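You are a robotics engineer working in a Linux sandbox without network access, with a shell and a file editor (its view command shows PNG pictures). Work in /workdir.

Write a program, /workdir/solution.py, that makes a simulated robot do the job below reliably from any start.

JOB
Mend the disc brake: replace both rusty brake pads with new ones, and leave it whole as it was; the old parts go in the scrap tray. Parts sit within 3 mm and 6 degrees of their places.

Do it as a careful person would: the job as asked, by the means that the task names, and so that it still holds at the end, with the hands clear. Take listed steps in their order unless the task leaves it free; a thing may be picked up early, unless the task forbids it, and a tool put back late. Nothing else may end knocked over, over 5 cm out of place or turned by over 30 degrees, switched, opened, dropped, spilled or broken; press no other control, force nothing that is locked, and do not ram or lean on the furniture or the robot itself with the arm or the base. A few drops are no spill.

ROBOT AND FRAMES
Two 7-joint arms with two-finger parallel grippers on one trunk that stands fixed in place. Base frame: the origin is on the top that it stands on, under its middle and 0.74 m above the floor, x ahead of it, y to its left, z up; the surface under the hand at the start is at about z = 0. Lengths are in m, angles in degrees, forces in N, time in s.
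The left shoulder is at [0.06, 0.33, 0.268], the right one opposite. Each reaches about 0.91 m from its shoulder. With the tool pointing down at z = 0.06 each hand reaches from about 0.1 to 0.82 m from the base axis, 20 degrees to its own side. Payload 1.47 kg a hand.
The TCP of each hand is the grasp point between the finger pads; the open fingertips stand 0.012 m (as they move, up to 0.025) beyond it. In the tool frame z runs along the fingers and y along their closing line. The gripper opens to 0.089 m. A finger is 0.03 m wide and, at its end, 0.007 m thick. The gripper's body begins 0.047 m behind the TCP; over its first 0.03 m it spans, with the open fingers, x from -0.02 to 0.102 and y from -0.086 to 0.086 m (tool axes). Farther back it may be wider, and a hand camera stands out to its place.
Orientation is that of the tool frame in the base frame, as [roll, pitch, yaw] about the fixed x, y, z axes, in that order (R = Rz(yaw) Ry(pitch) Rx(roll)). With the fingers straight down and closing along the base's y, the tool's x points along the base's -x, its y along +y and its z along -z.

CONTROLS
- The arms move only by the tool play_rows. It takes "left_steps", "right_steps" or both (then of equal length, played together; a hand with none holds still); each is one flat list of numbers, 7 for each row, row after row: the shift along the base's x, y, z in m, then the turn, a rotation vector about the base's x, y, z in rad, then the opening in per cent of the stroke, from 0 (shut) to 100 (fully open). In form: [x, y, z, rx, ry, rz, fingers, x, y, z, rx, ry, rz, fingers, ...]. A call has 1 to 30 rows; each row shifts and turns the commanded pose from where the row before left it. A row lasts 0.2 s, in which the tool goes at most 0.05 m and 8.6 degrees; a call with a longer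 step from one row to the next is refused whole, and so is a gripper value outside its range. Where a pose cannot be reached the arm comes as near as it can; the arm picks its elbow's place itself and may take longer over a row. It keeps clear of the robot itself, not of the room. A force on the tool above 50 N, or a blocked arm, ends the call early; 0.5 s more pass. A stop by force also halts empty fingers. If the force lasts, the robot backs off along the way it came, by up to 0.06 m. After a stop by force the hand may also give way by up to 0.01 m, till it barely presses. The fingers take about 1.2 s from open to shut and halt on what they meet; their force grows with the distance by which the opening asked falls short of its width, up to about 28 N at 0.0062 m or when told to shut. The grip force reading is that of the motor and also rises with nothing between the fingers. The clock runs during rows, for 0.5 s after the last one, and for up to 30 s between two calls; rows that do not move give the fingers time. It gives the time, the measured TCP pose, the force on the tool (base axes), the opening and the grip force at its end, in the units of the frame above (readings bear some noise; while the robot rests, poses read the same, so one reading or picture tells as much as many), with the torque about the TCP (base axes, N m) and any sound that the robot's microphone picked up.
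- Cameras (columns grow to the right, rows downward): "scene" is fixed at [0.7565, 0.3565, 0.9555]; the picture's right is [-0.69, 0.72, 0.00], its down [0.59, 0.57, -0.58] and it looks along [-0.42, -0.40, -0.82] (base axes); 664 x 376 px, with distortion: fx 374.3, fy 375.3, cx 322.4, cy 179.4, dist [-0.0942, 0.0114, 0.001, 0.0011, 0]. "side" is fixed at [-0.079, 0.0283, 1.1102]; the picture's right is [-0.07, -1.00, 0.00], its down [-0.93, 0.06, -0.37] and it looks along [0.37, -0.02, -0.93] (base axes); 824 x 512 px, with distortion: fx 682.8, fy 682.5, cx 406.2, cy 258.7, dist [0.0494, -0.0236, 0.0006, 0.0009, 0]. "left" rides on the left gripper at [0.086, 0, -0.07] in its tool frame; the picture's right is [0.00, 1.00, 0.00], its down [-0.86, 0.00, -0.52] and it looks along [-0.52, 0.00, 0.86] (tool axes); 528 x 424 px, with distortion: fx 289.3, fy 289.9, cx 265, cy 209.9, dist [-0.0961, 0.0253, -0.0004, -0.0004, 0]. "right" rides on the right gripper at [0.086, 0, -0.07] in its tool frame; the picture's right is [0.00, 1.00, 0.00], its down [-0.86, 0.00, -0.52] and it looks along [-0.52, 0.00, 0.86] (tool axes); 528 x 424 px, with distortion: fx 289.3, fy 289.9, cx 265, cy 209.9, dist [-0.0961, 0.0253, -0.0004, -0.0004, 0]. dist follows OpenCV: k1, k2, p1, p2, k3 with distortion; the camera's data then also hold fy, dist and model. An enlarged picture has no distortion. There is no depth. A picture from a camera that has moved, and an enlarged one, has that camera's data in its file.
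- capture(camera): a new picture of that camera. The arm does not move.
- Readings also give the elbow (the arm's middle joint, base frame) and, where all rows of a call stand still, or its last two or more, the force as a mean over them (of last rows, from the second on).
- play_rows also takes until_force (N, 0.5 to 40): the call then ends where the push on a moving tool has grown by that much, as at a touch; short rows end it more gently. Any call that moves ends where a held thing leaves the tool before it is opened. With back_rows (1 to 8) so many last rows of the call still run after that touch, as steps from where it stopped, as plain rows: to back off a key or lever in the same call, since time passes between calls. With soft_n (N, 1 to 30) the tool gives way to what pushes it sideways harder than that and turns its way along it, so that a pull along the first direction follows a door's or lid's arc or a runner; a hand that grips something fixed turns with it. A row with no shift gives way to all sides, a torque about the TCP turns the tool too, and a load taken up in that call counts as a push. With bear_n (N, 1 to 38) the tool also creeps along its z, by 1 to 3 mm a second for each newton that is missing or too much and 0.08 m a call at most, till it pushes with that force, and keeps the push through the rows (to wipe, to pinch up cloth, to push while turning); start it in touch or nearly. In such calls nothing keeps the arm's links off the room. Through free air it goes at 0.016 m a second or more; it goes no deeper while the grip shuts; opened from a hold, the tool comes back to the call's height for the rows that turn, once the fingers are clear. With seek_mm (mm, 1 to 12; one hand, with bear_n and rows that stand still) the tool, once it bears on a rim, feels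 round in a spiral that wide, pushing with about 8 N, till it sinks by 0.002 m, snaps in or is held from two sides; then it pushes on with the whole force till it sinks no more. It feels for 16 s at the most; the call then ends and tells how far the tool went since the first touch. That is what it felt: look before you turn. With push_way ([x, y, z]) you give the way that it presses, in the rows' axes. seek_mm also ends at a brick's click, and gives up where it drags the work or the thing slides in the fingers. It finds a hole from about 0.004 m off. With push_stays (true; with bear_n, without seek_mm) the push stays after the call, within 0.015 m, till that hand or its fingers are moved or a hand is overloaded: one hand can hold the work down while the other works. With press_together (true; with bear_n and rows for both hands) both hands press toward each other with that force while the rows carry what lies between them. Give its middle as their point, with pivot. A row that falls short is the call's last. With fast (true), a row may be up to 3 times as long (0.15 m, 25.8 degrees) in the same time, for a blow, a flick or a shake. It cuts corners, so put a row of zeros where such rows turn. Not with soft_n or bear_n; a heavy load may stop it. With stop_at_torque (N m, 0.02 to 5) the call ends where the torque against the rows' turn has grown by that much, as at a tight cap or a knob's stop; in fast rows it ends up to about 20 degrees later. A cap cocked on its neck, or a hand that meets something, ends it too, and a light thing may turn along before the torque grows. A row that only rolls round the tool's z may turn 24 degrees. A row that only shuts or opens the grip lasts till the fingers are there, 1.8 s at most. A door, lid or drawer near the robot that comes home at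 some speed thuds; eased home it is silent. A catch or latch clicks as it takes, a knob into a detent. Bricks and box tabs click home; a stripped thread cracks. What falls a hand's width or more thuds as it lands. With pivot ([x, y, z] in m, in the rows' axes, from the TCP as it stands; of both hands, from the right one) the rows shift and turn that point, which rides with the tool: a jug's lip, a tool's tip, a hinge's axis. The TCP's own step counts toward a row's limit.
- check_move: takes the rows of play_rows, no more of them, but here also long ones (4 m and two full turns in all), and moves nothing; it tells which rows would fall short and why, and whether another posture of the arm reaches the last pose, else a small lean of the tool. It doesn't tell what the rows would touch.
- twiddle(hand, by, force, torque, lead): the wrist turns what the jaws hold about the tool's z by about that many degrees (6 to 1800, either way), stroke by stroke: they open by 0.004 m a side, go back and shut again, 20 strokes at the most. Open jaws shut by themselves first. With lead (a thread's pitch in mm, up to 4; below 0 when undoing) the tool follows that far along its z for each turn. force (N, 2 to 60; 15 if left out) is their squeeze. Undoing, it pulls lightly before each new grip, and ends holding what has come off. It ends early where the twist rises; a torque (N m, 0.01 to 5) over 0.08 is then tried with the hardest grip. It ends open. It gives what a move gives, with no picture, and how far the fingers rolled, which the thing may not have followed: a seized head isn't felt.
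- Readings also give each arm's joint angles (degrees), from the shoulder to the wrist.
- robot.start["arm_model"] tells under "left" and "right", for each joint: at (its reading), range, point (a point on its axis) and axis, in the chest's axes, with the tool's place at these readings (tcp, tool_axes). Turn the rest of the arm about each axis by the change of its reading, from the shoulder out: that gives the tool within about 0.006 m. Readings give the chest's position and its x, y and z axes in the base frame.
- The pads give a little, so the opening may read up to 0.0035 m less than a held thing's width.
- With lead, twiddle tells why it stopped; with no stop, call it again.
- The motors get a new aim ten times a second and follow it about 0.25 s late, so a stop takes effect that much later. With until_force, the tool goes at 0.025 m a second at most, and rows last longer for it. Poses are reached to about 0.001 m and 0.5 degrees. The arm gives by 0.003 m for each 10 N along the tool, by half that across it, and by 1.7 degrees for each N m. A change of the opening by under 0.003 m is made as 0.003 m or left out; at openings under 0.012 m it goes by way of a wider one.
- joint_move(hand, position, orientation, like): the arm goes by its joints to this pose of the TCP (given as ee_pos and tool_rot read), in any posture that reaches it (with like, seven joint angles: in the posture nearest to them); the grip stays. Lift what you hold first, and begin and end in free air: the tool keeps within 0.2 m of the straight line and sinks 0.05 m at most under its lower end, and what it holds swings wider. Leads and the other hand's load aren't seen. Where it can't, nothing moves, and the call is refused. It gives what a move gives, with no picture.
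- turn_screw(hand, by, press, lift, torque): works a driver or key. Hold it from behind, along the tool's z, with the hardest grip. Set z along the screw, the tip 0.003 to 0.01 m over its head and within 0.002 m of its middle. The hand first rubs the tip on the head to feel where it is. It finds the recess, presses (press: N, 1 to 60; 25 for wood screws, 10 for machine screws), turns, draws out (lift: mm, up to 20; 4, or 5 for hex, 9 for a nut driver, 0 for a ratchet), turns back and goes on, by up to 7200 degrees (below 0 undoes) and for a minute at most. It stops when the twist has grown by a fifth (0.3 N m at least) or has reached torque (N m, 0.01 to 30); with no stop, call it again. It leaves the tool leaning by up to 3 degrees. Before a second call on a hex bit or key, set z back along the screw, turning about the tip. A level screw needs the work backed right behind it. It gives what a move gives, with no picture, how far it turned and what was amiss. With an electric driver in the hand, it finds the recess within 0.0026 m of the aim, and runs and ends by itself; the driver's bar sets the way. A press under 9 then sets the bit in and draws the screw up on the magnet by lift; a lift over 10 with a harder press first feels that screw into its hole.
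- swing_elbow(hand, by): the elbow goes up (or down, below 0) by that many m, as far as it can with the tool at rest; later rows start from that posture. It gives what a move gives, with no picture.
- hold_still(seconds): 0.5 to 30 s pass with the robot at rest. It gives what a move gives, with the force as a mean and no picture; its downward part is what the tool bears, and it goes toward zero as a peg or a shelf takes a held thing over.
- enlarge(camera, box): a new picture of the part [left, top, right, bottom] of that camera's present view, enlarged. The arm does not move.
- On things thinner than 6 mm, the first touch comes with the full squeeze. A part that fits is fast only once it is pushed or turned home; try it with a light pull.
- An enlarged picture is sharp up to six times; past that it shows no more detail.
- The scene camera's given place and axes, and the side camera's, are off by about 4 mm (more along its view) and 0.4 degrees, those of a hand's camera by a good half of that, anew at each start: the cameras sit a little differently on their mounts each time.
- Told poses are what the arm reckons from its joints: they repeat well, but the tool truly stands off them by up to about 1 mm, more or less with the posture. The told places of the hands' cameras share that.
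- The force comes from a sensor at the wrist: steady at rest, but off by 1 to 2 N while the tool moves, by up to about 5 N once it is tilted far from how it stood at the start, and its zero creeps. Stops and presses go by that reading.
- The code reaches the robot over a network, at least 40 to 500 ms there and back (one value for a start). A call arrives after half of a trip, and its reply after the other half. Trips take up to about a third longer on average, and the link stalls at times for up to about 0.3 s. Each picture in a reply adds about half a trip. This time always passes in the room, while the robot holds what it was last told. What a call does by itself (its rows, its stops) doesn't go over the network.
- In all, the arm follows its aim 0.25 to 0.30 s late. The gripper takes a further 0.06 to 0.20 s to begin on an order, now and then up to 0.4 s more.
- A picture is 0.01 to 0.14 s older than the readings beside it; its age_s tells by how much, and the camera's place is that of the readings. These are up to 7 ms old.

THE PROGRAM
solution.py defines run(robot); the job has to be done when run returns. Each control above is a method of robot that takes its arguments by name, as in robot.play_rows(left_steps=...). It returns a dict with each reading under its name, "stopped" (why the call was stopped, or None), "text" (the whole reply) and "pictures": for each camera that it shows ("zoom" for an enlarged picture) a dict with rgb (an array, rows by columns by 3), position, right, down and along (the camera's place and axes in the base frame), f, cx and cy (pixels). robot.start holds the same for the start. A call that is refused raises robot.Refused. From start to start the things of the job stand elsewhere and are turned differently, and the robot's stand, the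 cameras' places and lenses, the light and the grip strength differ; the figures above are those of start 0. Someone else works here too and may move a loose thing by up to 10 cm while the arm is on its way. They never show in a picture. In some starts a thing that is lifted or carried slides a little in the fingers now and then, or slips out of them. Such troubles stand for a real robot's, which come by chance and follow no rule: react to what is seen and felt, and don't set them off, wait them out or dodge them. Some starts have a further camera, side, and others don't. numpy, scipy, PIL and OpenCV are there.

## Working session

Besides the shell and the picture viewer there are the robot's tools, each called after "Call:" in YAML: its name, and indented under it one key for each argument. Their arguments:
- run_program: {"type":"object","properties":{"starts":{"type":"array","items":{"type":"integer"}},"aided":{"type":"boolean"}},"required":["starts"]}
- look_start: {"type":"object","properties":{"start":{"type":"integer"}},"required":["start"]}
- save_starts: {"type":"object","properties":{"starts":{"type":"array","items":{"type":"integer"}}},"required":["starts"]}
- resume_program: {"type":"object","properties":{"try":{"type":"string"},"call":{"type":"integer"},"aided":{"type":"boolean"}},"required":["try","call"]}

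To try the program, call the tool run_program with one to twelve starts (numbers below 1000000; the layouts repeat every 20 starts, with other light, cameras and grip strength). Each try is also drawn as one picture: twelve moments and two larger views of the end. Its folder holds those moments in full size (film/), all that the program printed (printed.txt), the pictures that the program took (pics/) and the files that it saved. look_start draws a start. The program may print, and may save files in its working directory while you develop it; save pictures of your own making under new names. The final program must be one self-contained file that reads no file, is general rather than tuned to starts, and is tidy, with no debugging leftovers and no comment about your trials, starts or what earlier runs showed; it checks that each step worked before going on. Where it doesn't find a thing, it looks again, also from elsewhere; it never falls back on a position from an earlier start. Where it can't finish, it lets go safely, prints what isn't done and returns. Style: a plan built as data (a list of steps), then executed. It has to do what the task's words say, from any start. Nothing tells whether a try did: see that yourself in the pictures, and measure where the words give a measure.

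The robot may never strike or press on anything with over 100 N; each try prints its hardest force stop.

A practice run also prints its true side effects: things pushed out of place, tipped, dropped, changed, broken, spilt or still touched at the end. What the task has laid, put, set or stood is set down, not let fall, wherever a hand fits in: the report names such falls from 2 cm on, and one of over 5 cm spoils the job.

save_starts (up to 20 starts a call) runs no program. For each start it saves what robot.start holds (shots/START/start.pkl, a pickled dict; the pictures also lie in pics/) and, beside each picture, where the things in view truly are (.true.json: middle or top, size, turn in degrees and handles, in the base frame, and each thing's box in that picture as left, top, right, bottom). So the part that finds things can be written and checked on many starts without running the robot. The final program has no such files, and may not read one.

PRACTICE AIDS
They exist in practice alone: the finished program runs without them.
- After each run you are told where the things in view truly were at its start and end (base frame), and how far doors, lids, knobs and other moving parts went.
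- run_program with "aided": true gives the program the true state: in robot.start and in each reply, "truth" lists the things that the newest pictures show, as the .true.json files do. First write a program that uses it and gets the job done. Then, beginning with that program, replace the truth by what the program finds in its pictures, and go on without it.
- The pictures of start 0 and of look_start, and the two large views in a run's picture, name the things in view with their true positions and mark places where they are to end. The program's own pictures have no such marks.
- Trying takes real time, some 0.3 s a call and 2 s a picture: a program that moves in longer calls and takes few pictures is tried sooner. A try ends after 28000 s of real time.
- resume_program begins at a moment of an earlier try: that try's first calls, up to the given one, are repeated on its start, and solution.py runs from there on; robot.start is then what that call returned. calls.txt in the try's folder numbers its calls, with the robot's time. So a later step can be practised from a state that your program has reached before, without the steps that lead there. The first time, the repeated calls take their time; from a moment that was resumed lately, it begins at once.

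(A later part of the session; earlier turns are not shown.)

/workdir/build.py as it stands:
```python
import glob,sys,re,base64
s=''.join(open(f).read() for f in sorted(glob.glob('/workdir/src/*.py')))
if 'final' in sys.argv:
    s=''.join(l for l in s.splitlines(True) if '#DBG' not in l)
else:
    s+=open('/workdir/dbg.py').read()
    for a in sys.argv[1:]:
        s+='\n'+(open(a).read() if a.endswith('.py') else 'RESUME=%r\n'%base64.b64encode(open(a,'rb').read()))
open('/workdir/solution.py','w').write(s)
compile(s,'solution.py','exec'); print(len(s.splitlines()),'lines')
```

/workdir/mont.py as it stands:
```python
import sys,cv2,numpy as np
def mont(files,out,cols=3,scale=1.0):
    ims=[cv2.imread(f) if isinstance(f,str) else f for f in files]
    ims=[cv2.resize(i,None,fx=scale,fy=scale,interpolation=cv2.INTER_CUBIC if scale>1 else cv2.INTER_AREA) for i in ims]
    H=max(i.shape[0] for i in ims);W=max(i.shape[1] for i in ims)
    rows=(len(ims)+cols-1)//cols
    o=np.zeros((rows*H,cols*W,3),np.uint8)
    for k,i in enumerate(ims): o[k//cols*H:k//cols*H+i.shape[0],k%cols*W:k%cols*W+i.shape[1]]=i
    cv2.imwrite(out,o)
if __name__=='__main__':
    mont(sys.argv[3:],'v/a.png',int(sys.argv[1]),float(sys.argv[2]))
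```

```bash
cd /workdir && ls && wc -l src/*.py dbg.py build.py dev.py && cat runs/014_start1/log.txt | tail -80
```

```text
build.py
dbg.py
dev.py
geo.py
lib0.py
lst.py
mont.py
pics
runs
shots
solution.py
src
start0
t_b.py
t_c.py
t_f.py
t_g.py
t_h.py
t_h2.py
t_p.py
t_s.py
v
x.py
   13 src/00_head.py
   46 src/10_geometry.py
  175 src/20_engine.py
  108 src/25_search.py
   39 src/30_models.py
  135 src/35_things.py
  212 src/40_hands.py
  273 src/50_steps.py
   55 src/60_plan.py
   56 dbg.py
   10 build.py
   57 dev.py
 1179 total
[135 223s] brake right [390.1  73.9  -1.1  -0.    0.2  -0.2] 0.9900990099009901
[151 250s]    find the scrap tray [ 495.  -243.     0.     0.     0.  -107.2] 0.74
[152 250s] pad in hand [-2.2  0.1  0.6 -0.   1.3 -0.3] [ 509.2 -197.3   90.9   -0.1  -58.9   73.1] 0.9857142857142858
[156 260s] laid 59.36371847714848 0.09250021900400188 [ 490.2 -279.7   50.4  179.9  -24.9   83. ] [0.4 1.  0.6]
[162 267s]    find the scrap tray [ 496.  -244.     0.     0.     0.  -106.5] 0.81
[162 267s] == clear the right hand
[164 273s] == fit the near new pad
[166 276s]    find the brake [388.3  73.    0.    0.    0.   -4.1] 0.46
[168 278s]    find the brake [391.3  81.1   0.    0.    0.    5.6] 0.68
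[168 278s]    find the brake [377.5  82.3   0.    0.    0.    5.6] 0.48
[170 281s]    find the brake [387.9  72.5   0.    0.    0.   -4.5] 0.46
[170 281s]    find the brake [387.9  72.5   0.    0.    0.   -4.5] 0.46
[172 284s]    find the brake [386.7  72.9   0.    0.    0.   -3.8] 0.45
[174 287s]    find the brake [392.1 109.2   0.    0.    0.    7.5] 0.35
[174 287s]    find the brake [561.6 429.3   0.    0.    0.  -19.9] 0.33
[174 287s]    find the brake [392.8 118.8   0.    0.    0.   -6. ] 0.29
[174 287s]    find the brake [464.3  66.8   0.    0.    0.   36. ] 0.29
[176 290s]    find the brake [390.1  73.5   0.    0.    0.   -4.1] 0.55
[178 293s]    find the brake [388.   73.4   0.    0.    0.   -3.8] 0.46
[180 298s]    find the brake [394.5  80.9   0.    0.    0.    3.4] 0.36
[180 298s]    find the brake [392.9  79.8   0.    0.    0.   -9.4] 0.32
[180 298s]    find the brake [451.5  90.8   0.    0.    0.   16.5] 0.27
[180 298s]    find the brake [457.6  88.7   0.    0.    0.    4.9] 0.27
[182 302s]    find the brake [387.9  79.1   0.    0.    0.   -3. ] 0.38
[182 302s]    find the brake [369.9  80.4   0.    0.    0.  -42. ] 0.35
[182 302s]    find the brake [372.1  68.1   0.    0.    0.  -31.9] 0.35
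[182 302s]    find the brake [382.2  43.8   0.    0.    0.   -6. ] 0.31
[184 306s]    find the brake [388.4  74.    0.    0.    0.   -3.8] 0.47
[186 308s]    find the brake [396.1  81.4   0.    0.    0.   -2.3] 0.6
[186 308s]    find the brake [383.4 -26.2   0.    0.    0.   -6. ] 0.36
[188 312s]    find the brake [389.1  76.5   0.    0.    0.    0. ] 0.46
fit the near new pad: the brake was not found
[188 312s] == fit the near new pad
[190 313s]    find the brake [387.9  72.2   0.    0.    0.   -4.5] 0.46
[192 317s]    find the brake [391.9  80.5   0.    0.    0.    5.6] 0.68
[194 320s]    find the brake [387.6  72.7   0.    0.    0.   -4.1] 0.46
[196 323s]    find the brake [389.1 115.7   0.    0.    0.    6. ] 0.39
[196 323s]    find the brake [561.6 428.6   0.    0.    0.  -19.9] 0.33
[198 326s]    find the brake [387.4  80.1   0.    0.    0.    1.9] 0.52
[198 326s]    find the brake [388.6  79.6   0.    0.    0.   -1.1] 0.51
[198 326s]    find the brake [387.3  80.8   0.    0.    0.    4.1] 0.51
[200 328s]    find the brake [391.1  72.8   0.    0.    0.   -3. ] 0.58
[202 331s]    find the brake [388.3  73.    0.    0.    0.   -4.5] 0.47
[204 336s]    find the brake [394.5  81.4   0.    0.    0.    4.1] 0.36
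[204 336s]    find the brake [450.8  92.4   0.    0.    0.   18.4] 0.28
[206 340s]    find the brake [388.9  80.3   0.    0.    0.    0.4] 0.41
[206 340s]    find the brake [386.1  64.8   0.    0.    0.   -7.9] 0.37
[206 340s]    find the brake [371.2  82.9   0.    0.    0.  -42. ] 0.37
[206 340s]    find the brake [370.9  68.6   0.    0.    0.  -33. ] 0.37
[208 343s]    find the brake [388.4  73.2   0.    0.    0.   -4.1] 0.46
[210 345s]    find the brake [388.1  73.9   0.    0.    0.   -4.1] 0.46
[210 345s]    find the brake [388.2  76.    0.    0.    0.   -0.4] 0.45
[212 348s]    find the brake [396.1  81.8   0.    0.    0.   -1.5] 0.6
[214 350s]    find the brake [389.4  74.8   0.    0.    0.   -0.4] 0.45
[214 350s]    find the brake [389.4  74.8   0.    0.    0.   -0.4] 0.45
fit the near new pad: the brake was not found
[214 350s] == fit the near new pad
[216 352s]    find the brake [388.3  73.    0.    0.    0.   -4.1] 0.47
[218 355s]    find the brake [391.9  81.7   0.    0.    0.    5.6] 0.69
[220 358s]    find the brake [387.9  72.5   0.    0.    0.   -4.5] 0.46
[222 361s]    find the brake [386.1 114.3   0.    0.    0.    0.8] 0.36
[222 361s]    find the brake [392.6 107.8   0.    0.    0.    9. ] 0.35
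[222 361s]    find the brake [561.6 428.6   0.    0.    0.  -19.9] 0.33
[222 361s]    find the brake [466.6  76.    0.    0.    0.   41.6] 0.28
[224 364s]    find the brake [389.2  72.9   0.    0.    0.   -7.9] 0.54
[224 364s]    find the brake [389.6 -28.1   0.    0.    0.    1.9] 0.34
[226 367s]    find the brake [388.8  77.4   0.    0.    0.   -1.1] 0.47
[228 372s]    find the brake [394.5  81.4   0.    0.    0.    4.1] 0.36
[228 372s]    find the brake [392.5  79.3   0.    0.    0.  -10.5] 0.31
[228 372s]    find the brake [457.3  86.6   0.    0.    0.    4.5] 0.27
[230 377s]    find the brake [388.3  79.9   0.    0.    0.   -0.4] 0.41
[230 377s]    find the brake [385.6  65.2   0.    0.    0.   -9.8] 0.37
[230 377s]    find the brake [370.5  82.9   0.    0.    0.  -42. ] 0.36
[230 377s]    find the brake [370.9  69.3   0.    0.    0.  -33. ] 0.36
[232 380s]    find the brake [388.1  73.6   0.    0.    0.   -3.8] 0.46
[234 382s]    find the brake [396.1  81.4   0.    0.    0.   -2.3] 0.61
[236 385s]    find the brake [388.1  74.    0.    0.    0.   -3.4] 0.46
[236 385s]    find the brake [388.1  74.    0.    0.    0.   -3.4] 0.46
fit the near new pad: the brake was not found
Not done: fit the near new pad; fit the far new pad; clear the left hand; put the left pin back; put the right pin back; clear the right hand
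```

```bash
cd /workdir && cat src/00_head.py src/10_geometry.py src/20_engine.py src/25_search.py
```

```text
"""Replaces both pads of the disc brake: pins out, rusty pads to the scrap tray, new pads in, pins back."""

from dataclasses import dataclass
from itertools import chain, product
from typing import Callable

import cv2
import numpy as np
from numpy.linalg import inv
from scipy.ndimage import map_coordinates
from scipy.spatial.transform import Rotation


# ---------------------------------------------------------------- geometry

def pose(at=(0, 0, 0), yaw=0, pitch=0, roll=0):
    """A 4 x 4 placement; the angles are in degrees."""
    matrix = np.eye(4)
    matrix[:3, :3] = Rotation.from_euler("xyz", [roll, pitch, yaw], degrees=True).as_matrix()
    matrix[:3, 3] = at
    return matrix


def twist(values):
    """The placement for a shift and a rotation vector."""
    matrix = pose(values[:3])
    matrix[:3, :3] = Rotation.from_rotvec(values[3:]).as_matrix()
    return matrix


def shifted(placement, x=0, y=0, z=0):
    """The placement moved along the base's axes."""
    return pose((x, y, z)) @ placement


def carry(placement, points):
    return np.asarray(points, float) @ placement[:3, :3].T + placement[:3, 3]


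def heading(direction):
    return np.degrees(np.arctan2(direction[1], direction[0]))


def wrap(angle, low=-180, period=360):
    return (angle - low) % period + low


def angle_between(first, second):
    return np.degrees(Rotation.from_matrix(first[:3, :3].T @ second[:3, :3]).magnitude())


def gap_between(first, second):
    return np.linalg.norm(first[:3, 3] - second[:3, 3])


def unit(vectors):
    return vectors / np.linalg.norm(vectors, axis=-1, keepdims=True)


# ---------------------------------------------------------------- pictures and model fitting

class View:
    """A picture and its camera, with the camera's own shift and colour cast taken out."""

    def __init__(self, picture, shift=(0, 0, 0), gain=(1, 1, 1)):
        self.axes = np.array([picture[name] for name in ("right", "down", "along")], float)
        self.origin = np.asarray(picture["position"], float) + np.asarray(shift) @ self.axes
        self.focal = np.array([picture["f"], picture.get("fy", picture["f"])], float)
        self.centre = np.array([picture["cx"], picture["cy"]], float)
        self.dist = np.asarray(picture.get("dist", np.zeros(5)), float)
        self.rgb = np.asarray(picture["rgb"], np.float32) * np.float32(gain) / 255
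        self.size = np.array(self.rgb.shape[1::-1])

    def project(self, points):
        local = (points - self.origin) @ self.axes.T
        depth = np.maximum(local[..., 2], 1e-3)
        x, y = (np.clip(local[..., i] / depth, -1.5, 1.5) for i in (0, 1))
        k1, k2, p1, p2, k3 = self.dist
        r2 = x * x + y * y
        radial = 1 + r2 * (k1 + r2 * (k2 + r2 * k3))
        bent = np.stack([x * radial + 2 * p1 * x * y + p2 * (r2 + 2 * x * x),
                         y * radial + 2 * p2 * x * y + p1 * (r2 + 2 * y * y)], -1)
        return bent * self.focal + self.centre

    def on_level(self, pixel, height):
        """Where the ray through a pixel meets a level plane; None if it does not go down."""
        flat = (np.asarray(pixel, float) - self.centre) / self.focal
        x, y = cv2.undistortPoints(flat.reshape(1, 1, 2), np.eye(3), self.dist)[0, 0]
        ray = np.array([x, y, 1]) @ self.axes
        return self.origin + ray * (height - self.origin[2]) / ray[2] if ray[2] < -0.05 else None

    def shows(self, pixels):
        return np.all((pixels > 2) & (pixels < self.size - 3), -1)


def sample(image, pixels):
    return map_coordinates(image, [pixels[..., 1], pixels[..., 0]], order=1, mode="nearest")


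@dataclass
class Edges:
    """Points along a model's edges. `cue` weighs red, green and blue so that the body is the higher side."""
    at: np.ndarray
    along: np.ndarray
    out: np.ndarray
    cue: tuple
    faces: np.ndarray = None

    def seen_from(self, eye):
        """Which points count from this eye: the outline if their two faces are known, else all."""
        if self.faces is None:
            return np.ones(len(self.at), bool)
        facing = np.einsum("nkj,nj->nk", self.faces, unit(eye - self.at)) > 0
        return facing[:, 0] != facing[:, 1]

    def placed(self, placement):
        turn = placement[:3, :3].T
        faces = None if self.faces is None else self.faces @ turn
        return Edges(carry(placement, self.at), self.along @ turn, self.out @ turn, self.cue, faces)

    def where(self, keep):
        keep = keep(*self.at.T)
        faces = None if self.faces is None else self.faces[keep]
        return Edges(self.at[keep], self.along[keep], self.out[keep], self.cue, faces)


def lines(segments, cue, spacing=0.002):
    """Edges from segments (start, end, outward direction) or (start, end, face normal, face normal)."""
    rows = []
    for start, end, *normals in segments:
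        start, end = np.array(start, float), np.array(end, float)
        count = max(1, round(np.linalg.norm(end - start) / spacing))
        rows += [(start + (end - start) * (i + 0.5) / count, unit(end - start), np.sum(normals, 0), normals)
                 for i in range(count)]
    at, along, out, faces = (np.array(column, float) for column in zip(*rows))
    return Edges(at, along, unit(out), cue, faces if faces.shape[1] == 2 else None)


def prism(outline, back, front, cue, spacing=0.002):
    """The edges of an anticlockwise (y, z) outline drawn out along x."""
    sides = [unit(np.array([0, b[1] - a[1], a[0] - b[0]])) for a, b in zip(outline, np.roll(outline, -1, 0))]
    segments = []
    for i, (a, b) in enumerate(zip(outline, np.roll(outline, -1, 0))):
        segments += [((back, *a), (back, *b), sides[i], (-1, 0, 0)),
                     ((front, *a), (front, *b), sides[i], (1, 0, 0))]
        if np.cross(sides[i - 1], sides[i])[0] > 0:
            segments.append(((back, *a), (front, *a), sides[i - 1], sides[i]))
    return lines(segments, cue, spacing)


def circle(radius, count=24):
    angles = np.arange(count) * 2 * np.pi / count
    return radius * np.stack([np.cos(angles), np.sin(angles)], 1)


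def ring(radius, x, cue, facing=0):
    """A round edge about the x axis, whose body lies inside it and, if `facing`, behind it."""
    points = circle(radius, count=48)
    return lines([((x, *a), (x, *b), (facing, *unit(a + b))) for a, b in zip(points, np.roll(points, -1, 0))], cue)


def mirrored(half):
    """A whole anticlockwise outline from its +y half, listed from the bottom up."""
    return np.array(half + [(-y, z) for y, z in reversed(half)], float)


def find_edges(view, edges, placement, reach):
    """Looks across each visible edge point, within `reach` m, for the step that its cue describes.

    Returns the points, their normals in the picture, the pixels found and the number of points tried.
    """
    world = edges.placed(placement)
    pixels = view.project(world.at)
    keep = world.seen_from(view.origin) & view.shows(pixels)
    at, pixels = world.at[keep], pixels[keep]
    tangent = unit(view.project(at + 1e-4 * world.along[keep]) - pixels + 1e-9)
    normal = tangent[:, ::-1] * [1, -1]
    normal *= np.where(np.sum((view.project(at + 1e-4 * world.out[keep]) - pixels) * normal, 1) < 0, -1, 1)[:, None]
    span = max(2.5, reach * view.focal[0] / np.linalg.norm(world.at.mean(0) - view.origin))
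    offsets = np.arange(-np.ceil(span) - 2, np.ceil(span) + 2.1, 0.5)
    image = cv2.GaussianBlur(view.rgb @ np.float32(edges.cue), (0, 0), 0.7)
    across = pixels[:, None] + offsets[None, :, None] * normal[:, None]
    profile = sum(sample(image, across + slide * tangent[:, None]) for slide in (-1, 0, 1)) / 3
    drop, offsets = profile[:, :-4] - profile[:, 4:], offsets[2:-2]
    peak = (drop[:, 1:-1] >= drop[:, :-2]) & (drop[:, 1:-1] > drop[:, 2:])
    merit = np.where(peak, drop[:, 1:-1], 0) * np.exp(-0.5 * (offsets[1:-1] / span) ** 2)
    rows, best = np.arange(len(at)), merit.argmax(1) + 1
    low, top, high = (drop[rows, best + i] for i in (-1, 0, 1))
    offset = offsets[best] + 0.25 * (high - low) / np.maximum(2 * top - low - high, 1e-6)
    good = (merit[rows, best - 1] > 0) & (top > 0.035)
    return edges.at[keep][good], normal[good], (pixels + offset[:, None] * normal)[good], len(at)


def fit(model, views, guess, freedom, reaches=(0.006, 0.004, 0.002, 0.001, 0.001)):
    """Moves a model until its edges lie on the pictures' edges.

    `freedom` is how far it may be expected to move from the guess, along (m) and about (degrees) its own
    axes. Returns the placement and the share of the edge points that the pictures bear out.
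    """
    scale = np.concatenate([freedom[:3], np.radians(freedom[3:])])
    values, support = np.zeros(6), 0.0
    for reach in reaches:
        found = [(view, *find_edges(view, edges, guess @ twist(values * scale), reach))
                 for view in views for edges in model]
        tried = sum(entry[4] for entry in found)

        def misses(trial):
            placement = guess @ twist(trial * scale)
            return np.concatenate([np.sum((view.project(carry(placement, at)) - pixels) * normal, 1)
                                   for view, at, normal, pixels, _ in found])

        for _ in range(4):
            miss = misses(values)
            if len(miss) < 12:
                return guess, 0.0
            slope = np.stack([(misses(values + 0.01 * step) - miss) / 0.01 for step in np.eye(6)], 1)
            spread = max(0.6, 1.5 * np.median(np.abs(miss)))
            weight = min(1, 200 / len(miss)) / spread ** 2 / (1 + (miss / spread) ** 2 / 2) ** 2
            values = values - np.linalg.solve(slope.T @ (slope * weight[:, None]) + np.eye(6),
                                              slope.T @ (weight * miss) + values)
        support = np.sum(np.abs(misses(values)) < 1.5) / tried
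    return guess @ twist(values * scale), support


def best_fit(model, view, guesses, freedom, enough=0.9):
    """The best fit from any of the guesses, which are tried in turn until one is good enough."""
    best = (None, -1.0)
    for guess in guesses:
        best = max(best, fit(model, [view], guess, freedom), key=lambda entry: entry[1])
        if best[1] >= enough:
            break
    return best


def ramp(values, low, high):
    return np.clip((values - low) / (high - low), 0, 1)


def hue_mask(view, hue, width, saturation):
    h, s, v = cv2.split(cv2.cvtColor(cv2.GaussianBlur(view.rgb, (0, 0), 0.7), cv2.COLOR_RGB2HSV))
    return (ramp(np.abs(wrap(h - hue)), width + 4, width - 4) * ramp(s, saturation - 0.1, saturation + 0.1)
            * ramp(v, 0.05, 0.1))


def red(view):
    return hue_mask(view, -3, 15, 0.3)


def green(view):
    return hue_mask(view, 140, 35, 0.35)


def rusty(view):
    return hue_mask(view, 24, 10, 0.45)


def yellow(view):
    return hue_mask(view, 50, 14, 0.45)


def tray_yellow(view):
    """Yellow, with what may hide the tray (dark fingers, a rusty pad) counted as half."""
    hidden = np.maximum(rusty(view), ramp(view.rgb.max(2), 0.3, 0.2))
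    return np.maximum(yellow(view), 0.5 * hidden)


def brass(view):
    return hue_mask(view, 47, 15, 0.3)


def contrast(view):
    grey = cv2.GaussianBlur(view.rgb.mean(2), (0, 0), 0.7)
    window = np.ones((3, 3), np.uint8)
    high, low = cv2.dilate(grey, window), cv2.erode(grey, window)
    return ramp((high - low) / (high + 0.15), 0.05, 0.16)


@dataclass
class Pattern:
    """How a thing looks. Each layer is (mask, weight, points); `anchor` is a point on the first layer's colour."""
    layers: list
    anchor: tuple
    step: float

    def masks(self, view, distance):
        blur = max(0.7, 0.4 * self.step * view.focal[0] / distance)
        return {mask: cv2.GaussianBlur(mask(view), (0, 0), blur) for mask in {layer[0] for layer in self.layers}}

    def scores(self, view, masks, placement, shifts=np.zeros((1, 3))):
        """How well the picture agrees with the placement at each of the shifts: 1 at best, 0 for nothing."""
        total = 0
        for mask, weight, points in self.layers:
            pixels = view.project(carry(placement, points) + shifts[:, None])
            values = np.where(view.shows(pixels), sample(masks[mask], pixels), 0.3)
            total = total + weight * values.mean(1)
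        return total

    def polish(self, view, masks, placement, moves):
        """Climbs the score by ever smaller steps of the given moves (6-vectors about the anchor, base axes)."""
        score = self.scores(view, masks, placement)[0]
        for size in (1, 1, 0.5, 0.5, 0.25, 0.25, 0.125):
            for move in np.concatenate([moves, -moves]) * size:
                middle = pose(carry(placement, self.anchor))
                trial = middle @ twist(move) @ np.linalg.inv(middle) @ placement
                trial_score = self.scores(view, masks, trial)[0]
                if trial_score > score:
                    placement, score = trial, trial_score
        return placement, score

    def search(self, view, stance, yaws, near, radius, count=1):
        """The best places, as (placement, score), for the thing in `stance` turned by any of the yaws."""
        height = carry(stance, self.anchor)[2]
        span = np.arange(-radius, radius, self.step)
        spots = np.stack(np.meshgrid(span + near[0], span + near[1], [height]), -1).reshape(-1, 3)
        masks = self.masks(view, np.linalg.norm(view.origin - [near[0], near[1], height]))
        pixels = view.project(spots)
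        first_mask = masks[self.layers[0][0]]
        spots = spots[view.shows(pixels) & (sample(first_mask, pixels) > 0.3)]
        if not len(spots):
            return []
        turned = [pose(yaw=yaw) @ shifted(stance, *-carry(stance, self.anchor)) for yaw in yaws]
        table = np.array([self.scores(view, masks, placement, spots) for placement in turned])
        moves = np.eye(6)[[0, 1, 5]] * [self.step, self.step, 0, 0, 0, np.radians(3)]
        found = []
        for _ in range(count):
            yaw, spot = np.unravel_index(table.argmax(), table.shape)
            if table[yaw, spot] > 0:
                found.append(self.polish(view, masks, shifted(turned[yaw], *spots[spot]), moves))
            table[:, np.linalg.norm(spots - spots[spot], axis=1) < 0.013] = 0
        return sorted(found, key=lambda entry: -entry[1])


def grid(xs, ys, zs):
    return np.stack(np.meshgrid(xs, ys, zs), -1).reshape(-1, 3).astype(float)


def frame(half_x, half_y, z, spacing=0.015):
    """Points round a level rectangle."""
    xs, ys = (np.linspace(-half, half, round(2 * half / spacing) + 1) for half in (half_x, half_y))
    return np.concatenate([grid(xs, [-half_y, half_y], [z]), grid([-half_x, half_x], ys[1:-1], [z])])
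```

```bash
cd /workdir && cat src/30_models.py src/35_things.py src/40_hands.py
```

```text
# ---------------------------------------------------------------- the things, in their own frames

DARK = (-0.33, -0.33, -0.33)
GREEN = (-0.7, 1, -0.3)
BRASS = (0, 1, -1)
RUST_ON_YELLOW = (0.6, -1, 0.3)

TOOL_DOWN = pose(roll=180, yaw=180)
CAMERA_ON_TOOL = pose((0.086, 0, -0.07), yaw=90, roll=-31.15)
OPEN_FINGERS = [lines([segment for side in (-1, 1) for segment in (
    ((0.0115, side * 0.04435, 0.0115), (-0.0105, side * 0.04435, 0.0115), (0, -side, 1)),
    ((-0.0142, side * 0.04435, 0.0076), (-0.0142, side * 0.04435, -0.0194), (-1, -side, 0)),
    ((0.0135, side * 0.047, 0.0134), (0.0135, side * 0.051, 0.0134), (0, 0, 1)),
    ((0.0155, side * 0.0517, 0.0106), (0.0155, side * 0.0517, -0.0014), (0, side, 0)),
    ((0.0155, side * 0.0526, -0.0054), (0.0155, side * 0.0526, -0.0214), (0, side, 0)))], DARK, 0.001)]


def tool_at(at, yaw=0, pitch=0):
    """The tool pointing down, then leaned and turned. At yaw 0 its camera is on the -x side."""
    return pose(at, yaw, pitch) @ TOOL_DOWN


def tool_yaw(tool):
    return heading(tool[:3, 1]) - 90


def on_tool(picture):
    """A hand camera's picture, placed in the tool's frame."""
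    right, down, along = CAMERA_ON_TOOL[:3, :3].T
    return dict(picture, position=CAMERA_ON_TOOL[:3, 3], right=right, down=down, along=along)


def camera_shift(pictures):
    """How far a hand's camera sits from its told place, in its own axes, judged by the open fingers."""
    fingers, support = fit(OPEN_FINGERS, [View(on_tool(picture)) for picture in pictures], pose(),
                           (0.003, 0.003, 0.003, 0, 0, 0), (0.006, 0.005, 0.003, 0.001, 0.001))
    return -fingers[:3, 3] @ CAMERA_ON_TOOL[:3, :3], support


# The brake: origin on the bench under the caliper, x along the pins away from their heads.
CALIPER_TOP = 0.162
CALIPER_OUTLINE = mirrored([(0.040, 0.083), (0.0657, 0.0734), (0.0779, 0.1029), (0.0779, 0.1374),
                            (0.0587, 0.1572), (0.040, CALIPER_TOP)])
CALIPER_EDGES = [
    prism(CALIPER_OUTLINE, -0.0399, 0.0399, (1, -1, 0), 0.003).where(
        lambda x, y, z: np.where(z > 0.1565, abs(y) > 0.02, (abs(y) > 0.042) & (x < 0.02))),
    lines([((end * 0.026, side * 0.019, CALIPER_TOP), (end * 0.026, side * 0.038, CALIPER_TOP), (-end, 0, 0))
           for end in (-1, 1) for side in (-1, 1)]
          + [((-0.018, side * 0.0403, CALIPER_TOP), (0.018, side * 0.0403, CALIPER_TOP), (0, -side, 0))
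             for side in (-1, 1)], (0.6, 0.2, 0.2))]
CALIPER_LOOK = Pattern([
    (red, 1, np.concatenate([grid([-0.033, -0.011, 0.011, 0.033], [-0.048, 0.048], [0.159]),
                             grid([-0.033, -0.011, 0.011, 0.033], [-0.072, 0.072], [0.142]),
                             grid([-0.033, 0.033], [-0.03, 0.03], [CALIPER_TOP])])),
    (red, -0.5, grid([-0.015, 0, 0.015], [-0.03, -0.01, 0.01, 0.03], [CALIPER_TOP])),
    (red, -0.5, np.concatenate([grid([0.048], np.linspace(-0.06, 0.06, 7), [CALIPER_TOP]),
                                grid([-0.03, 0, 0.03], [-0.088, 0.088], [0.14])]))],
    (-0.033, 0.048, 0.159), 0.005)

# A pad: origin in the middle of its plate's foot, x toward its lining, z toward its tab.
PAD_OUTLINE = mirrored([(0.0368, 0), (0.0398, 0.003), (0.0398, 0.0585), (0.0358, 0.0625), (0.017, 0.0625),
                        (0.0138, 0.0655), (0.0138, 0.1095), (0.0098, 0.1135)])
LINING_OUTLINE = mirrored([(0.0335, 0.002), (0.036, 0.0045), (0.036, 0.037), (0.020, 0.0425), (0.001, 0.0435)])
PAD_FACE = np.concatenate([grid([0], [-0.036, -0.02, -0.007, 0.007, 0.02, 0.036], [0.058]),
                           grid([0], [-0.01, 0.01], np.linspace(0.068, 0.108, 5))])
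PAD_SURROUND = np.concatenate([grid([0], [-0.036, -0.028, 0.028, 0.036], [0.072]),
                               grid([0], [-0.02, 0.02], np.linspace(0.075, 0.11, 4)),
                               grid([0], [-0.046, 0.046], [0.035, 0.047, 0.058]), grid([0], [-0.008, 0.008], [0.122])])
PAD_POINTS = grid([-0.0025, 0.0125], [-0.04, -0.02, 0, 0.02, 0.04], [-0.008, 0.015, 0.04, 0.062])
PAD_BACK = grid([-0.0025], [-0.025, -0.012, 0.012, 0.025], [0.026, 0.034])


def pad_edges(cue, lining_shows=False, lowest=0, held=False):
    """A pad's outline above `lowest`, less what its lining or the fingers on its tab hide."""
    plate = prism(PAD_OUTLINE, -0.0025, 0.0025, cue).where(
        lambda x, y, z: (z >= max(lowest, 0.03 * lining_shows)) & ~(held & (z > 0.078) & (z < 0.113)))
    lining = prism(LINING_OUTLINE, 0.0025, 0.0125, DARK).where(lambda x, y, z: (z < 0.025) & (z >= lowest))
    return [plate, lining] if lining_shows and len(lining.at) else [plate]


def pad_pattern(colour):
    return Pattern([(colour, 1, PAD_FACE), (colour, -1, PAD_SURROUND)], (0, 0, 0.09), 0.004)


# A pin: origin in the middle of its head's end, x toward its tip.
PIN_LENGTH, HEAD_LENGTH = 0.105, 0.024
PIN_POINTS = grid(np.linspace(0, PIN_LENGTH, 8), [0], [-0.004])
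PIN_LOOK = Pattern([
    (brass, 0.6, grid(np.linspace(0.003, 0.021, 4), [-0.004, 0, 0.004], [0])),
    (brass, -0.8, np.concatenate([grid(np.linspace(0.002, 0.022, 4), [-0.0105, 0.0105], [0]),
                                  grid([-0.007, 0.031], [-0.005, 0.005], [0])])),
    (contrast, 0.4, grid(np.linspace(0.03, 0.1, 12), [-0.0015, 0.0015], [0])),
    (contrast, -0.2, grid(np.linspace(0.035, 0.1, 8), [-0.007, 0.007], [0]))],
    (0.012, 0, 0), 0.002)
HEAD_EDGES = [prism(circle(0.0068), 0.0006, HEAD_LENGTH, BRASS, 0.0012)]
GRIPPED_HEAD_EDGES = [ring(0.006, 0, BRASS).where(lambda x, y, z: z < 0.0045),
                      ring(0.007, HEAD_LENGTH, BRASS, 1).where(lambda x, y, z: z > 0.003)]

# The tray and the dish: origin on the bench under their middle, x along them.
FLOOR = 0.004
TRAY_LOOK = Pattern([
    (tray_yellow, 1, np.concatenate([frame(0.103, 0.06, 0.04), frame(0.06, 0.03, FLOOR, 0.03)])),
    (yellow, -1, frame(0.118, 0.076, 0.035))], (0, 0, FLOOR), 0.008)
DISH_LOOK = Pattern([
    (contrast, 1, frame(0.074, 0.044, 0.01, 0.01)),
    (contrast, -0.5, frame(0.086, 0.056, 0.005)),
    (contrast, -0.3, frame(0.062, 0.032, 0.005))], (0.074, 0, 0.01), 0.004)


def walls(half_x, half_y, height, thickness):
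    """The floor and walls of an open box, each as its lowest and highest corner."""
    x, y = half_x - thickness, half_y - thickness
    return [((-x, -y, 0), (x, y, FLOOR)),
            ((-half_x, -half_y, 0), (-x, half_y, height)), ((x, -half_y, 0), (half_x, half_y, height)),
            ((-half_x, -half_y, 0), (half_x, -y, height)), ((-half_x, y, 0), (half_x, half_y, height))]


BRAKE_BOXES = [((-0.07, -0.15, 0), (0.085, 0.15, 0.01)), ((-0.011, -0.132, 0), (0.011, 0.132, 0.1)),
               ((-0.042, -0.08, 0), (0.05, 0.08, CALIPER_TOP)), ((-0.065, -0.04, 0.085), (0.061, 0.04, 0.158)),
               ((-0.026, -0.014, CALIPER_TOP), (0.026, 0.014, 0.21))]


@dataclass(eq=False)
class Thing:
    """Something to look for. One that looks alike when turned half round is found with its x toward `facing`.

    `vantage` is the tool's pose for a close look at the point `aim`, and `boxes` is the room that it takes up.
    """
    name: str
    pattern: Pattern
    stance: np.ndarray
    yaws: range
    facing: float
    enough: float
    vantage: np.ndarray
    aim: tuple = (0, 0, 0)
    zoom: float = 1
    boxes: list = ()

    def find(self, view, near, radius, slack=0.0):
        found = []
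        for placement, score in self.pattern.search(view, self.stance, self.yaws, near, radius, 4):
            if self.facing is not None and abs(wrap(heading(placement[:3, 0]) - self.facing)) > 90:
                placement = placement @ pose(yaw=180)
            if all(gap_between(placement, other) > 0.012 for other in found) and score > self.enough - slack - 0.1:  #DBG
                log("   find", self.name, par(placement), round(score, 2))  #DBG
            if score > self.enough - slack and all(gap_between(placement, other) > 0.012 for other in found):
                found.append(placement)
        return found


BRAKE = Thing("the brake", CALIPER_LOOK, pose(), range(-42, 43, 6), 0, 0.55,
              tool_at((-0.015, 0, 0.28), pitch=-18), (-0.02, 0, 0.15), 1.5, BRAKE_BOXES)
DISH = Thing("the pin dish", DISH_LOOK, pose(), range(0, 360, 5), -90, 0.55,
             tool_at((0.07, 0, 0.18), pitch=5), boxes=walls(0.075, 0.045, 0.012, 0.002))
TRAY = Thing("the scrap tray", TRAY_LOOK, pose(), range(0, 180, 6), -90, 0.7,
             tool_at((0.035, 0, 0.15), pitch=25), boxes=walls(0.11, 0.0675, 0.045, 0.005))
RACKED_PAD = Thing("a new pad", pad_pattern(green), pose((0, 0, 0.01)), range(0, 180, 5), 180, 0.88,
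                   tool_at((0, 0, 0.185), pitch=-20), (0, 0, 0.07), 1.4)
LOOSE_PIN = Thing("a pin", PIN_LOOK, pose((0, 0, FLOOR + 0.0072), pitch=3), range(0, 360, 5), None, 0.72,
                  tool_at((0.095, 0, 0.15)), (0.04, 0, 0), 1.7)


def clearance(seen, points):
    """The least distance from the points to the bench and to the things seen; below 0 inside one of them."""
    least = points[:, 2].min() - (0 if BRAKE in seen else 0.21)
    for thing, placement in seen.items():
        local = carry(inv(placement), points)
        for low, high in thing.boxes:
            beyond = np.maximum(low - local, local - high)
            least = min(least, (np.linalg.norm(np.maximum(beyond, 0), axis=1) + np.minimum(beyond.max(1), 0)).min())
    return least


# ---------------------------------------------------------------- the hands

STROKE = 0.089
LOWEST_PASSAGE = 0.135


def fingertips(opening):
    """How far the fingers reach beyond the TCP."""
    return 0.0245 - 0.0125 * (opening / STROKE) ** 2


def hand_points(opening):
    """Points over the fingers, the gripper's body, its camera and the wrist, in the tool's frame."""
    inner, tip, across = opening / 2, fingertips(opening), np.linspace(-0.015, 0.015, 5)
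    rounds = [np.insert(circle(0.05, 12), 2, z, 1) for z in np.arange(-0.09, -0.3, -0.03)]
    return np.concatenate([
        grid(across, np.outer([-1, 1], inner + np.array([0, 0.004, 0.008])), [tip, tip - 0.006, tip - 0.014]),
        grid(across, [-inner - 0.012, inner + 0.012], [tip - 0.025]),
        grid([-0.015, 0.015], [-inner - 0.025, inner + 0.025], [tip - 0.045]),
        grid([-0.02, 0.02], np.linspace(-1, 1, 7) * (0.05 + 0.4 * opening), [-0.047, -0.07]),
        grid([0.05, 0.075, 0.102], [-0.025, 0, 0.025], [-0.047, -0.07, -0.1]), *rounds])


def way_between(start, end, stride, spin=None):
    """The tool's poses along a straight way, on which it turns about the vertical by `spin` degrees."""
    spin = wrap(tool_yaw(end) - tool_yaw(start)) if spin is None else spin
    lean = Rotation.from_matrix((inv(pose(yaw=spin) @ start) @ end)[:3, :3]).as_rotvec()
    count = 1 + int(max(gap_between(start, end) / stride, (abs(spin) + np.degrees(np.linalg.norm(lean))) / 8))
    turn, shift = shifted(start, *-start[:3, 3]), (end - start)[:3, 3]
    return [pose(start[:3, 3] + shift * part, spin * part) @ turn @ twist((0, 0, 0, *lean * part))
            for part in np.linspace(0, 1, count + 1)]


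class Trouble(Exception):
    """A step did not work out; it may be tried again."""


@dataclass
class Load:
    """What a hand holds: where it sits in the tool's frame, how wide it is there, and points over its body."""
    name: str
    placement: np.ndarray
    width: float
    points: np.ndarray


class Hand:
    """One arm with its gripper and its camera."""

    def __init__(self, robot, side, seen):
        self.robot, self.side, self.seen = robot, side, seen
        self.outward = 1 if side == "left" else -1
        self.readings = robot.start
        self.yaw = wrap(tool_yaw(self.tool))
        self.opening = 100
        self.load = None
        self.lens, self.shift, self.gain = None, np.zeros(3), np.ones(3)
        self.rest = tool_at((0.32, 0.32 * self.outward, 0.4), pitch=20)
        self.lookouts = [tool_at((x, y * self.outward, z), yaw * self.outward, pitch) for x, y, z, yaw, pitch in (
            (0.32, 0.22, 0.4, 0, 20), (0.36, 0.36, 0.36, 0, 20), (0.33, 0.04, 0.36, 0, 15),
            (0.36, 0.25, 0.36, 90, 20), (0.3, 0.2, 0.36, 0, 35), (0.46, 0.2, 0.38, 0, 10))]

    @property
    def tool(self):
        roll, pitch, yaw = self.readings[f"{self.side}_tool_rot"]
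        return pose(self.readings[f"{self.side}_ee_pos"], yaw, pitch, roll)

    @property
    def width(self):
        return self.readings[f"{self.side}_gripper_width"]

    @property
    def force(self):
        return np.array(self.readings[f"{self.side}_force"], float)

    @property
    def held(self):
        return self.tool @ self.load.placement

    def holding_at(self, placement):
        """The tool's pose that brings the load to a placement."""
        return placement @ inv(self.load.placement)

    def play(self, rows, **options):
        """Plays the rows and tells whether they all ran. Raises Trouble if the load got lost."""
        for first in range(0, len(rows), 30):
            steps = [float(value) for row in rows[first:first + 30] for value in (*row, self.opening)]
            self.readings = self.robot.play_rows(**{f"{self.side}_steps": steps}, **options)
            self.yaw += wrap(tool_yaw(self.tool) - self.yaw)
            stopped = self.readings["stopped"]
            if self.load and stopped:
                self.readings = self.robot.hold_still(seconds=0.5)
            if self.load and self.width < self.load.width - 0.005:
                name, self.load = self.load.name, None
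                raise Trouble(f"{name} slipped out of the fingers")
            if stopped:
                return False
        return True

    def rows_to(self, target, stride, spin=None):
        way = way_between(self.tool, target, stride, spin)
        return [(*(after - before)[:3, 3], *Rotation.from_matrix((after @ inv(before))[:3, :3]).as_rotvec())
                for before, after in zip(way, way[1:])]

    def move(self, target, stride=0.04, spin=None):
        """Goes to a pose along a way that should be free."""
        if not self.play(self.rows_to(target, stride, spin)):
            raise Trouble(f"the {self.side} arm was stopped: {self.readings['stopped']}")
        if gap_between(self.tool, target) > 0.015 or angle_between(self.tool, target) > 5:
            raise Trouble(f"the {self.side} arm fell short of its aim")

    def settle(self, target):
        """Goes to a nearby pose and takes up what is left over."""
        for _ in range(3):
            self.move(target, 0.02)
            if gap_between(self.tool, target) < 0.0005 and angle_between(self.tool, target) < 0.3:
                return

    def feel(self, target, force, stride=0.005):
        """Goes slowly to a pose; False if a touch ended the move before."""
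        return self.play(self.rows_to(target, stride), until_force=force)

    def points(self):
        """Points over the hand and its load, in the tool's frame."""
        load = [carry(self.load.placement, self.load.points)] if self.load else []
        return np.concatenate([hand_points(self.width), *load])

    def travel(self, target):
        """Goes up, across and down to a pose, no higher than it must, turning the way that the wrist allows."""
        spin = wrap(tool_yaw(target), -180 + 90 * self.outward) - self.yaw
        if gap_between(self.tool, target) < 0.03 and abs(spin) < 20:
            return self.move(target)
        for height in np.arange(0.165, 0.37, 0.02):
            start, end = (shifted(tool, z=max(0, height - tool[2, 3])) for tool in (self.tool, target))
            points = np.concatenate([carry(tool, self.points()) for tool in way_between(start, end, 0.015, spin)])
            if points[:, 2].min() > LOWEST_PASSAGE and clearance(self.seen, points) > 0.015:
                break
        if gap_between(self.tool, start) > 0.003:
            self.move(start)
        self.move(end, spin=spin)
        if gap_between(end, target) > 0.003:
            self.move(target)

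    def open(self, width=STROKE):
        self.load, self.opening = None, 100 * width / STROKE
        self.play([np.zeros(6)])

    def pick(self, name, points, placement, grip, width, play=0.012):
        """Lowers the fingers round a thing and grips it; `grip` is the tool's pose in the thing's frame."""
        target = placement @ grip
        self.open(width + play)
        self.settle(shifted(target, z=0.035))
        if not self.feel(target, 6) and gap_between(self.tool, target) > 0.002:
            raise Trouble(f"the fingers met something on their way to {name}")
        self.settle(target)
        self.open(0)
        if abs(self.width - width) > 0.003:
            self.open(min(STROKE, max(width, self.width) + play))
            raise Trouble(f"the fingers did not get hold of {name}")
        self.load = Load(name, inv(self.tool) @ placement, width, points)

    def picture(self, point=None, zoom=1):
        if zoom == 1:
            return self.robot.capture(camera=self.side)["pictures"][self.side]
        half = self.lens.size / zoom / 2
        middle = np.clip(self.lens.project(carry(inv(self.tool), point)), half, self.lens.size - half)
        box = [int(value) for value in (*(middle - half), *(middle + half))]
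        return self.robot.enlarge(camera=self.side, box=box)["pictures"]["zoom"]

    def look(self, point=None, zoom=1):
        return View(self.picture(point, zoom), self.shift, self.gain)

    def calibrate(self):
        """Learns the camera's shift from its own open fingers and its colour cast from the grey bench."""
        self.open()
        pictures = []
        for lookout in self.lookouts:
            self.travel(lookout)
            pictures.append(self.picture())
            self.shift, support = camera_shift(pictures[-2:])
            log("calibration", self.side, self.shift * 1e3, support)  #DBG
            if support > 0.8:
                grey = np.median(pictures[0]["rgb"][:250].reshape(-1, 3), 0)
                self.lens, self.gain = View(on_tool(pictures[0])), grey.mean() / grey
                return
        raise Trouble(f"the {self.side} camera does not show its own fingers clearly")

    def sightings(self, thing):
        """Likely places of a thing, from one lookout after another."""
        for lookout in self.lookouts:
            self.travel(lookout)
            yield from thing.find(self.look(), (0.36, lookout[1, 3]), 0.36, slack=0.18)[:2]

    def locate(self, thing, rank=None):
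        """Brings the hand to its close look at a thing; returns the thing's placement and that view."""
        for place in chain([self.seen[thing]] if thing in self.seen else [], self.sightings(thing)):
            for _ in range(3):
                vantage = pose(place[:3, 3] * [1, 1, 0], heading(place[:3, 0])) @ thing.vantage
                while clearance(self.seen, carry(vantage, self.points())) < 0.012 and vantage[2, 3] < 0.35:
                    vantage = shifted(vantage, z=0.02)
                self.travel(vantage)
                view = self.look(carry(place, thing.aim), thing.zoom)
                found = thing.find(view, place[:3, 3], 0.15)
                if not found:
                    break
                before, place = place, max(found, key=rank) if rank else found[0]
                self.seen[thing] = place
                if gap_between(before, place) < 0.02 and angle_between(before, place) < 15:
                    return place, view
        raise Trouble(f"{thing.name} was not found")
```

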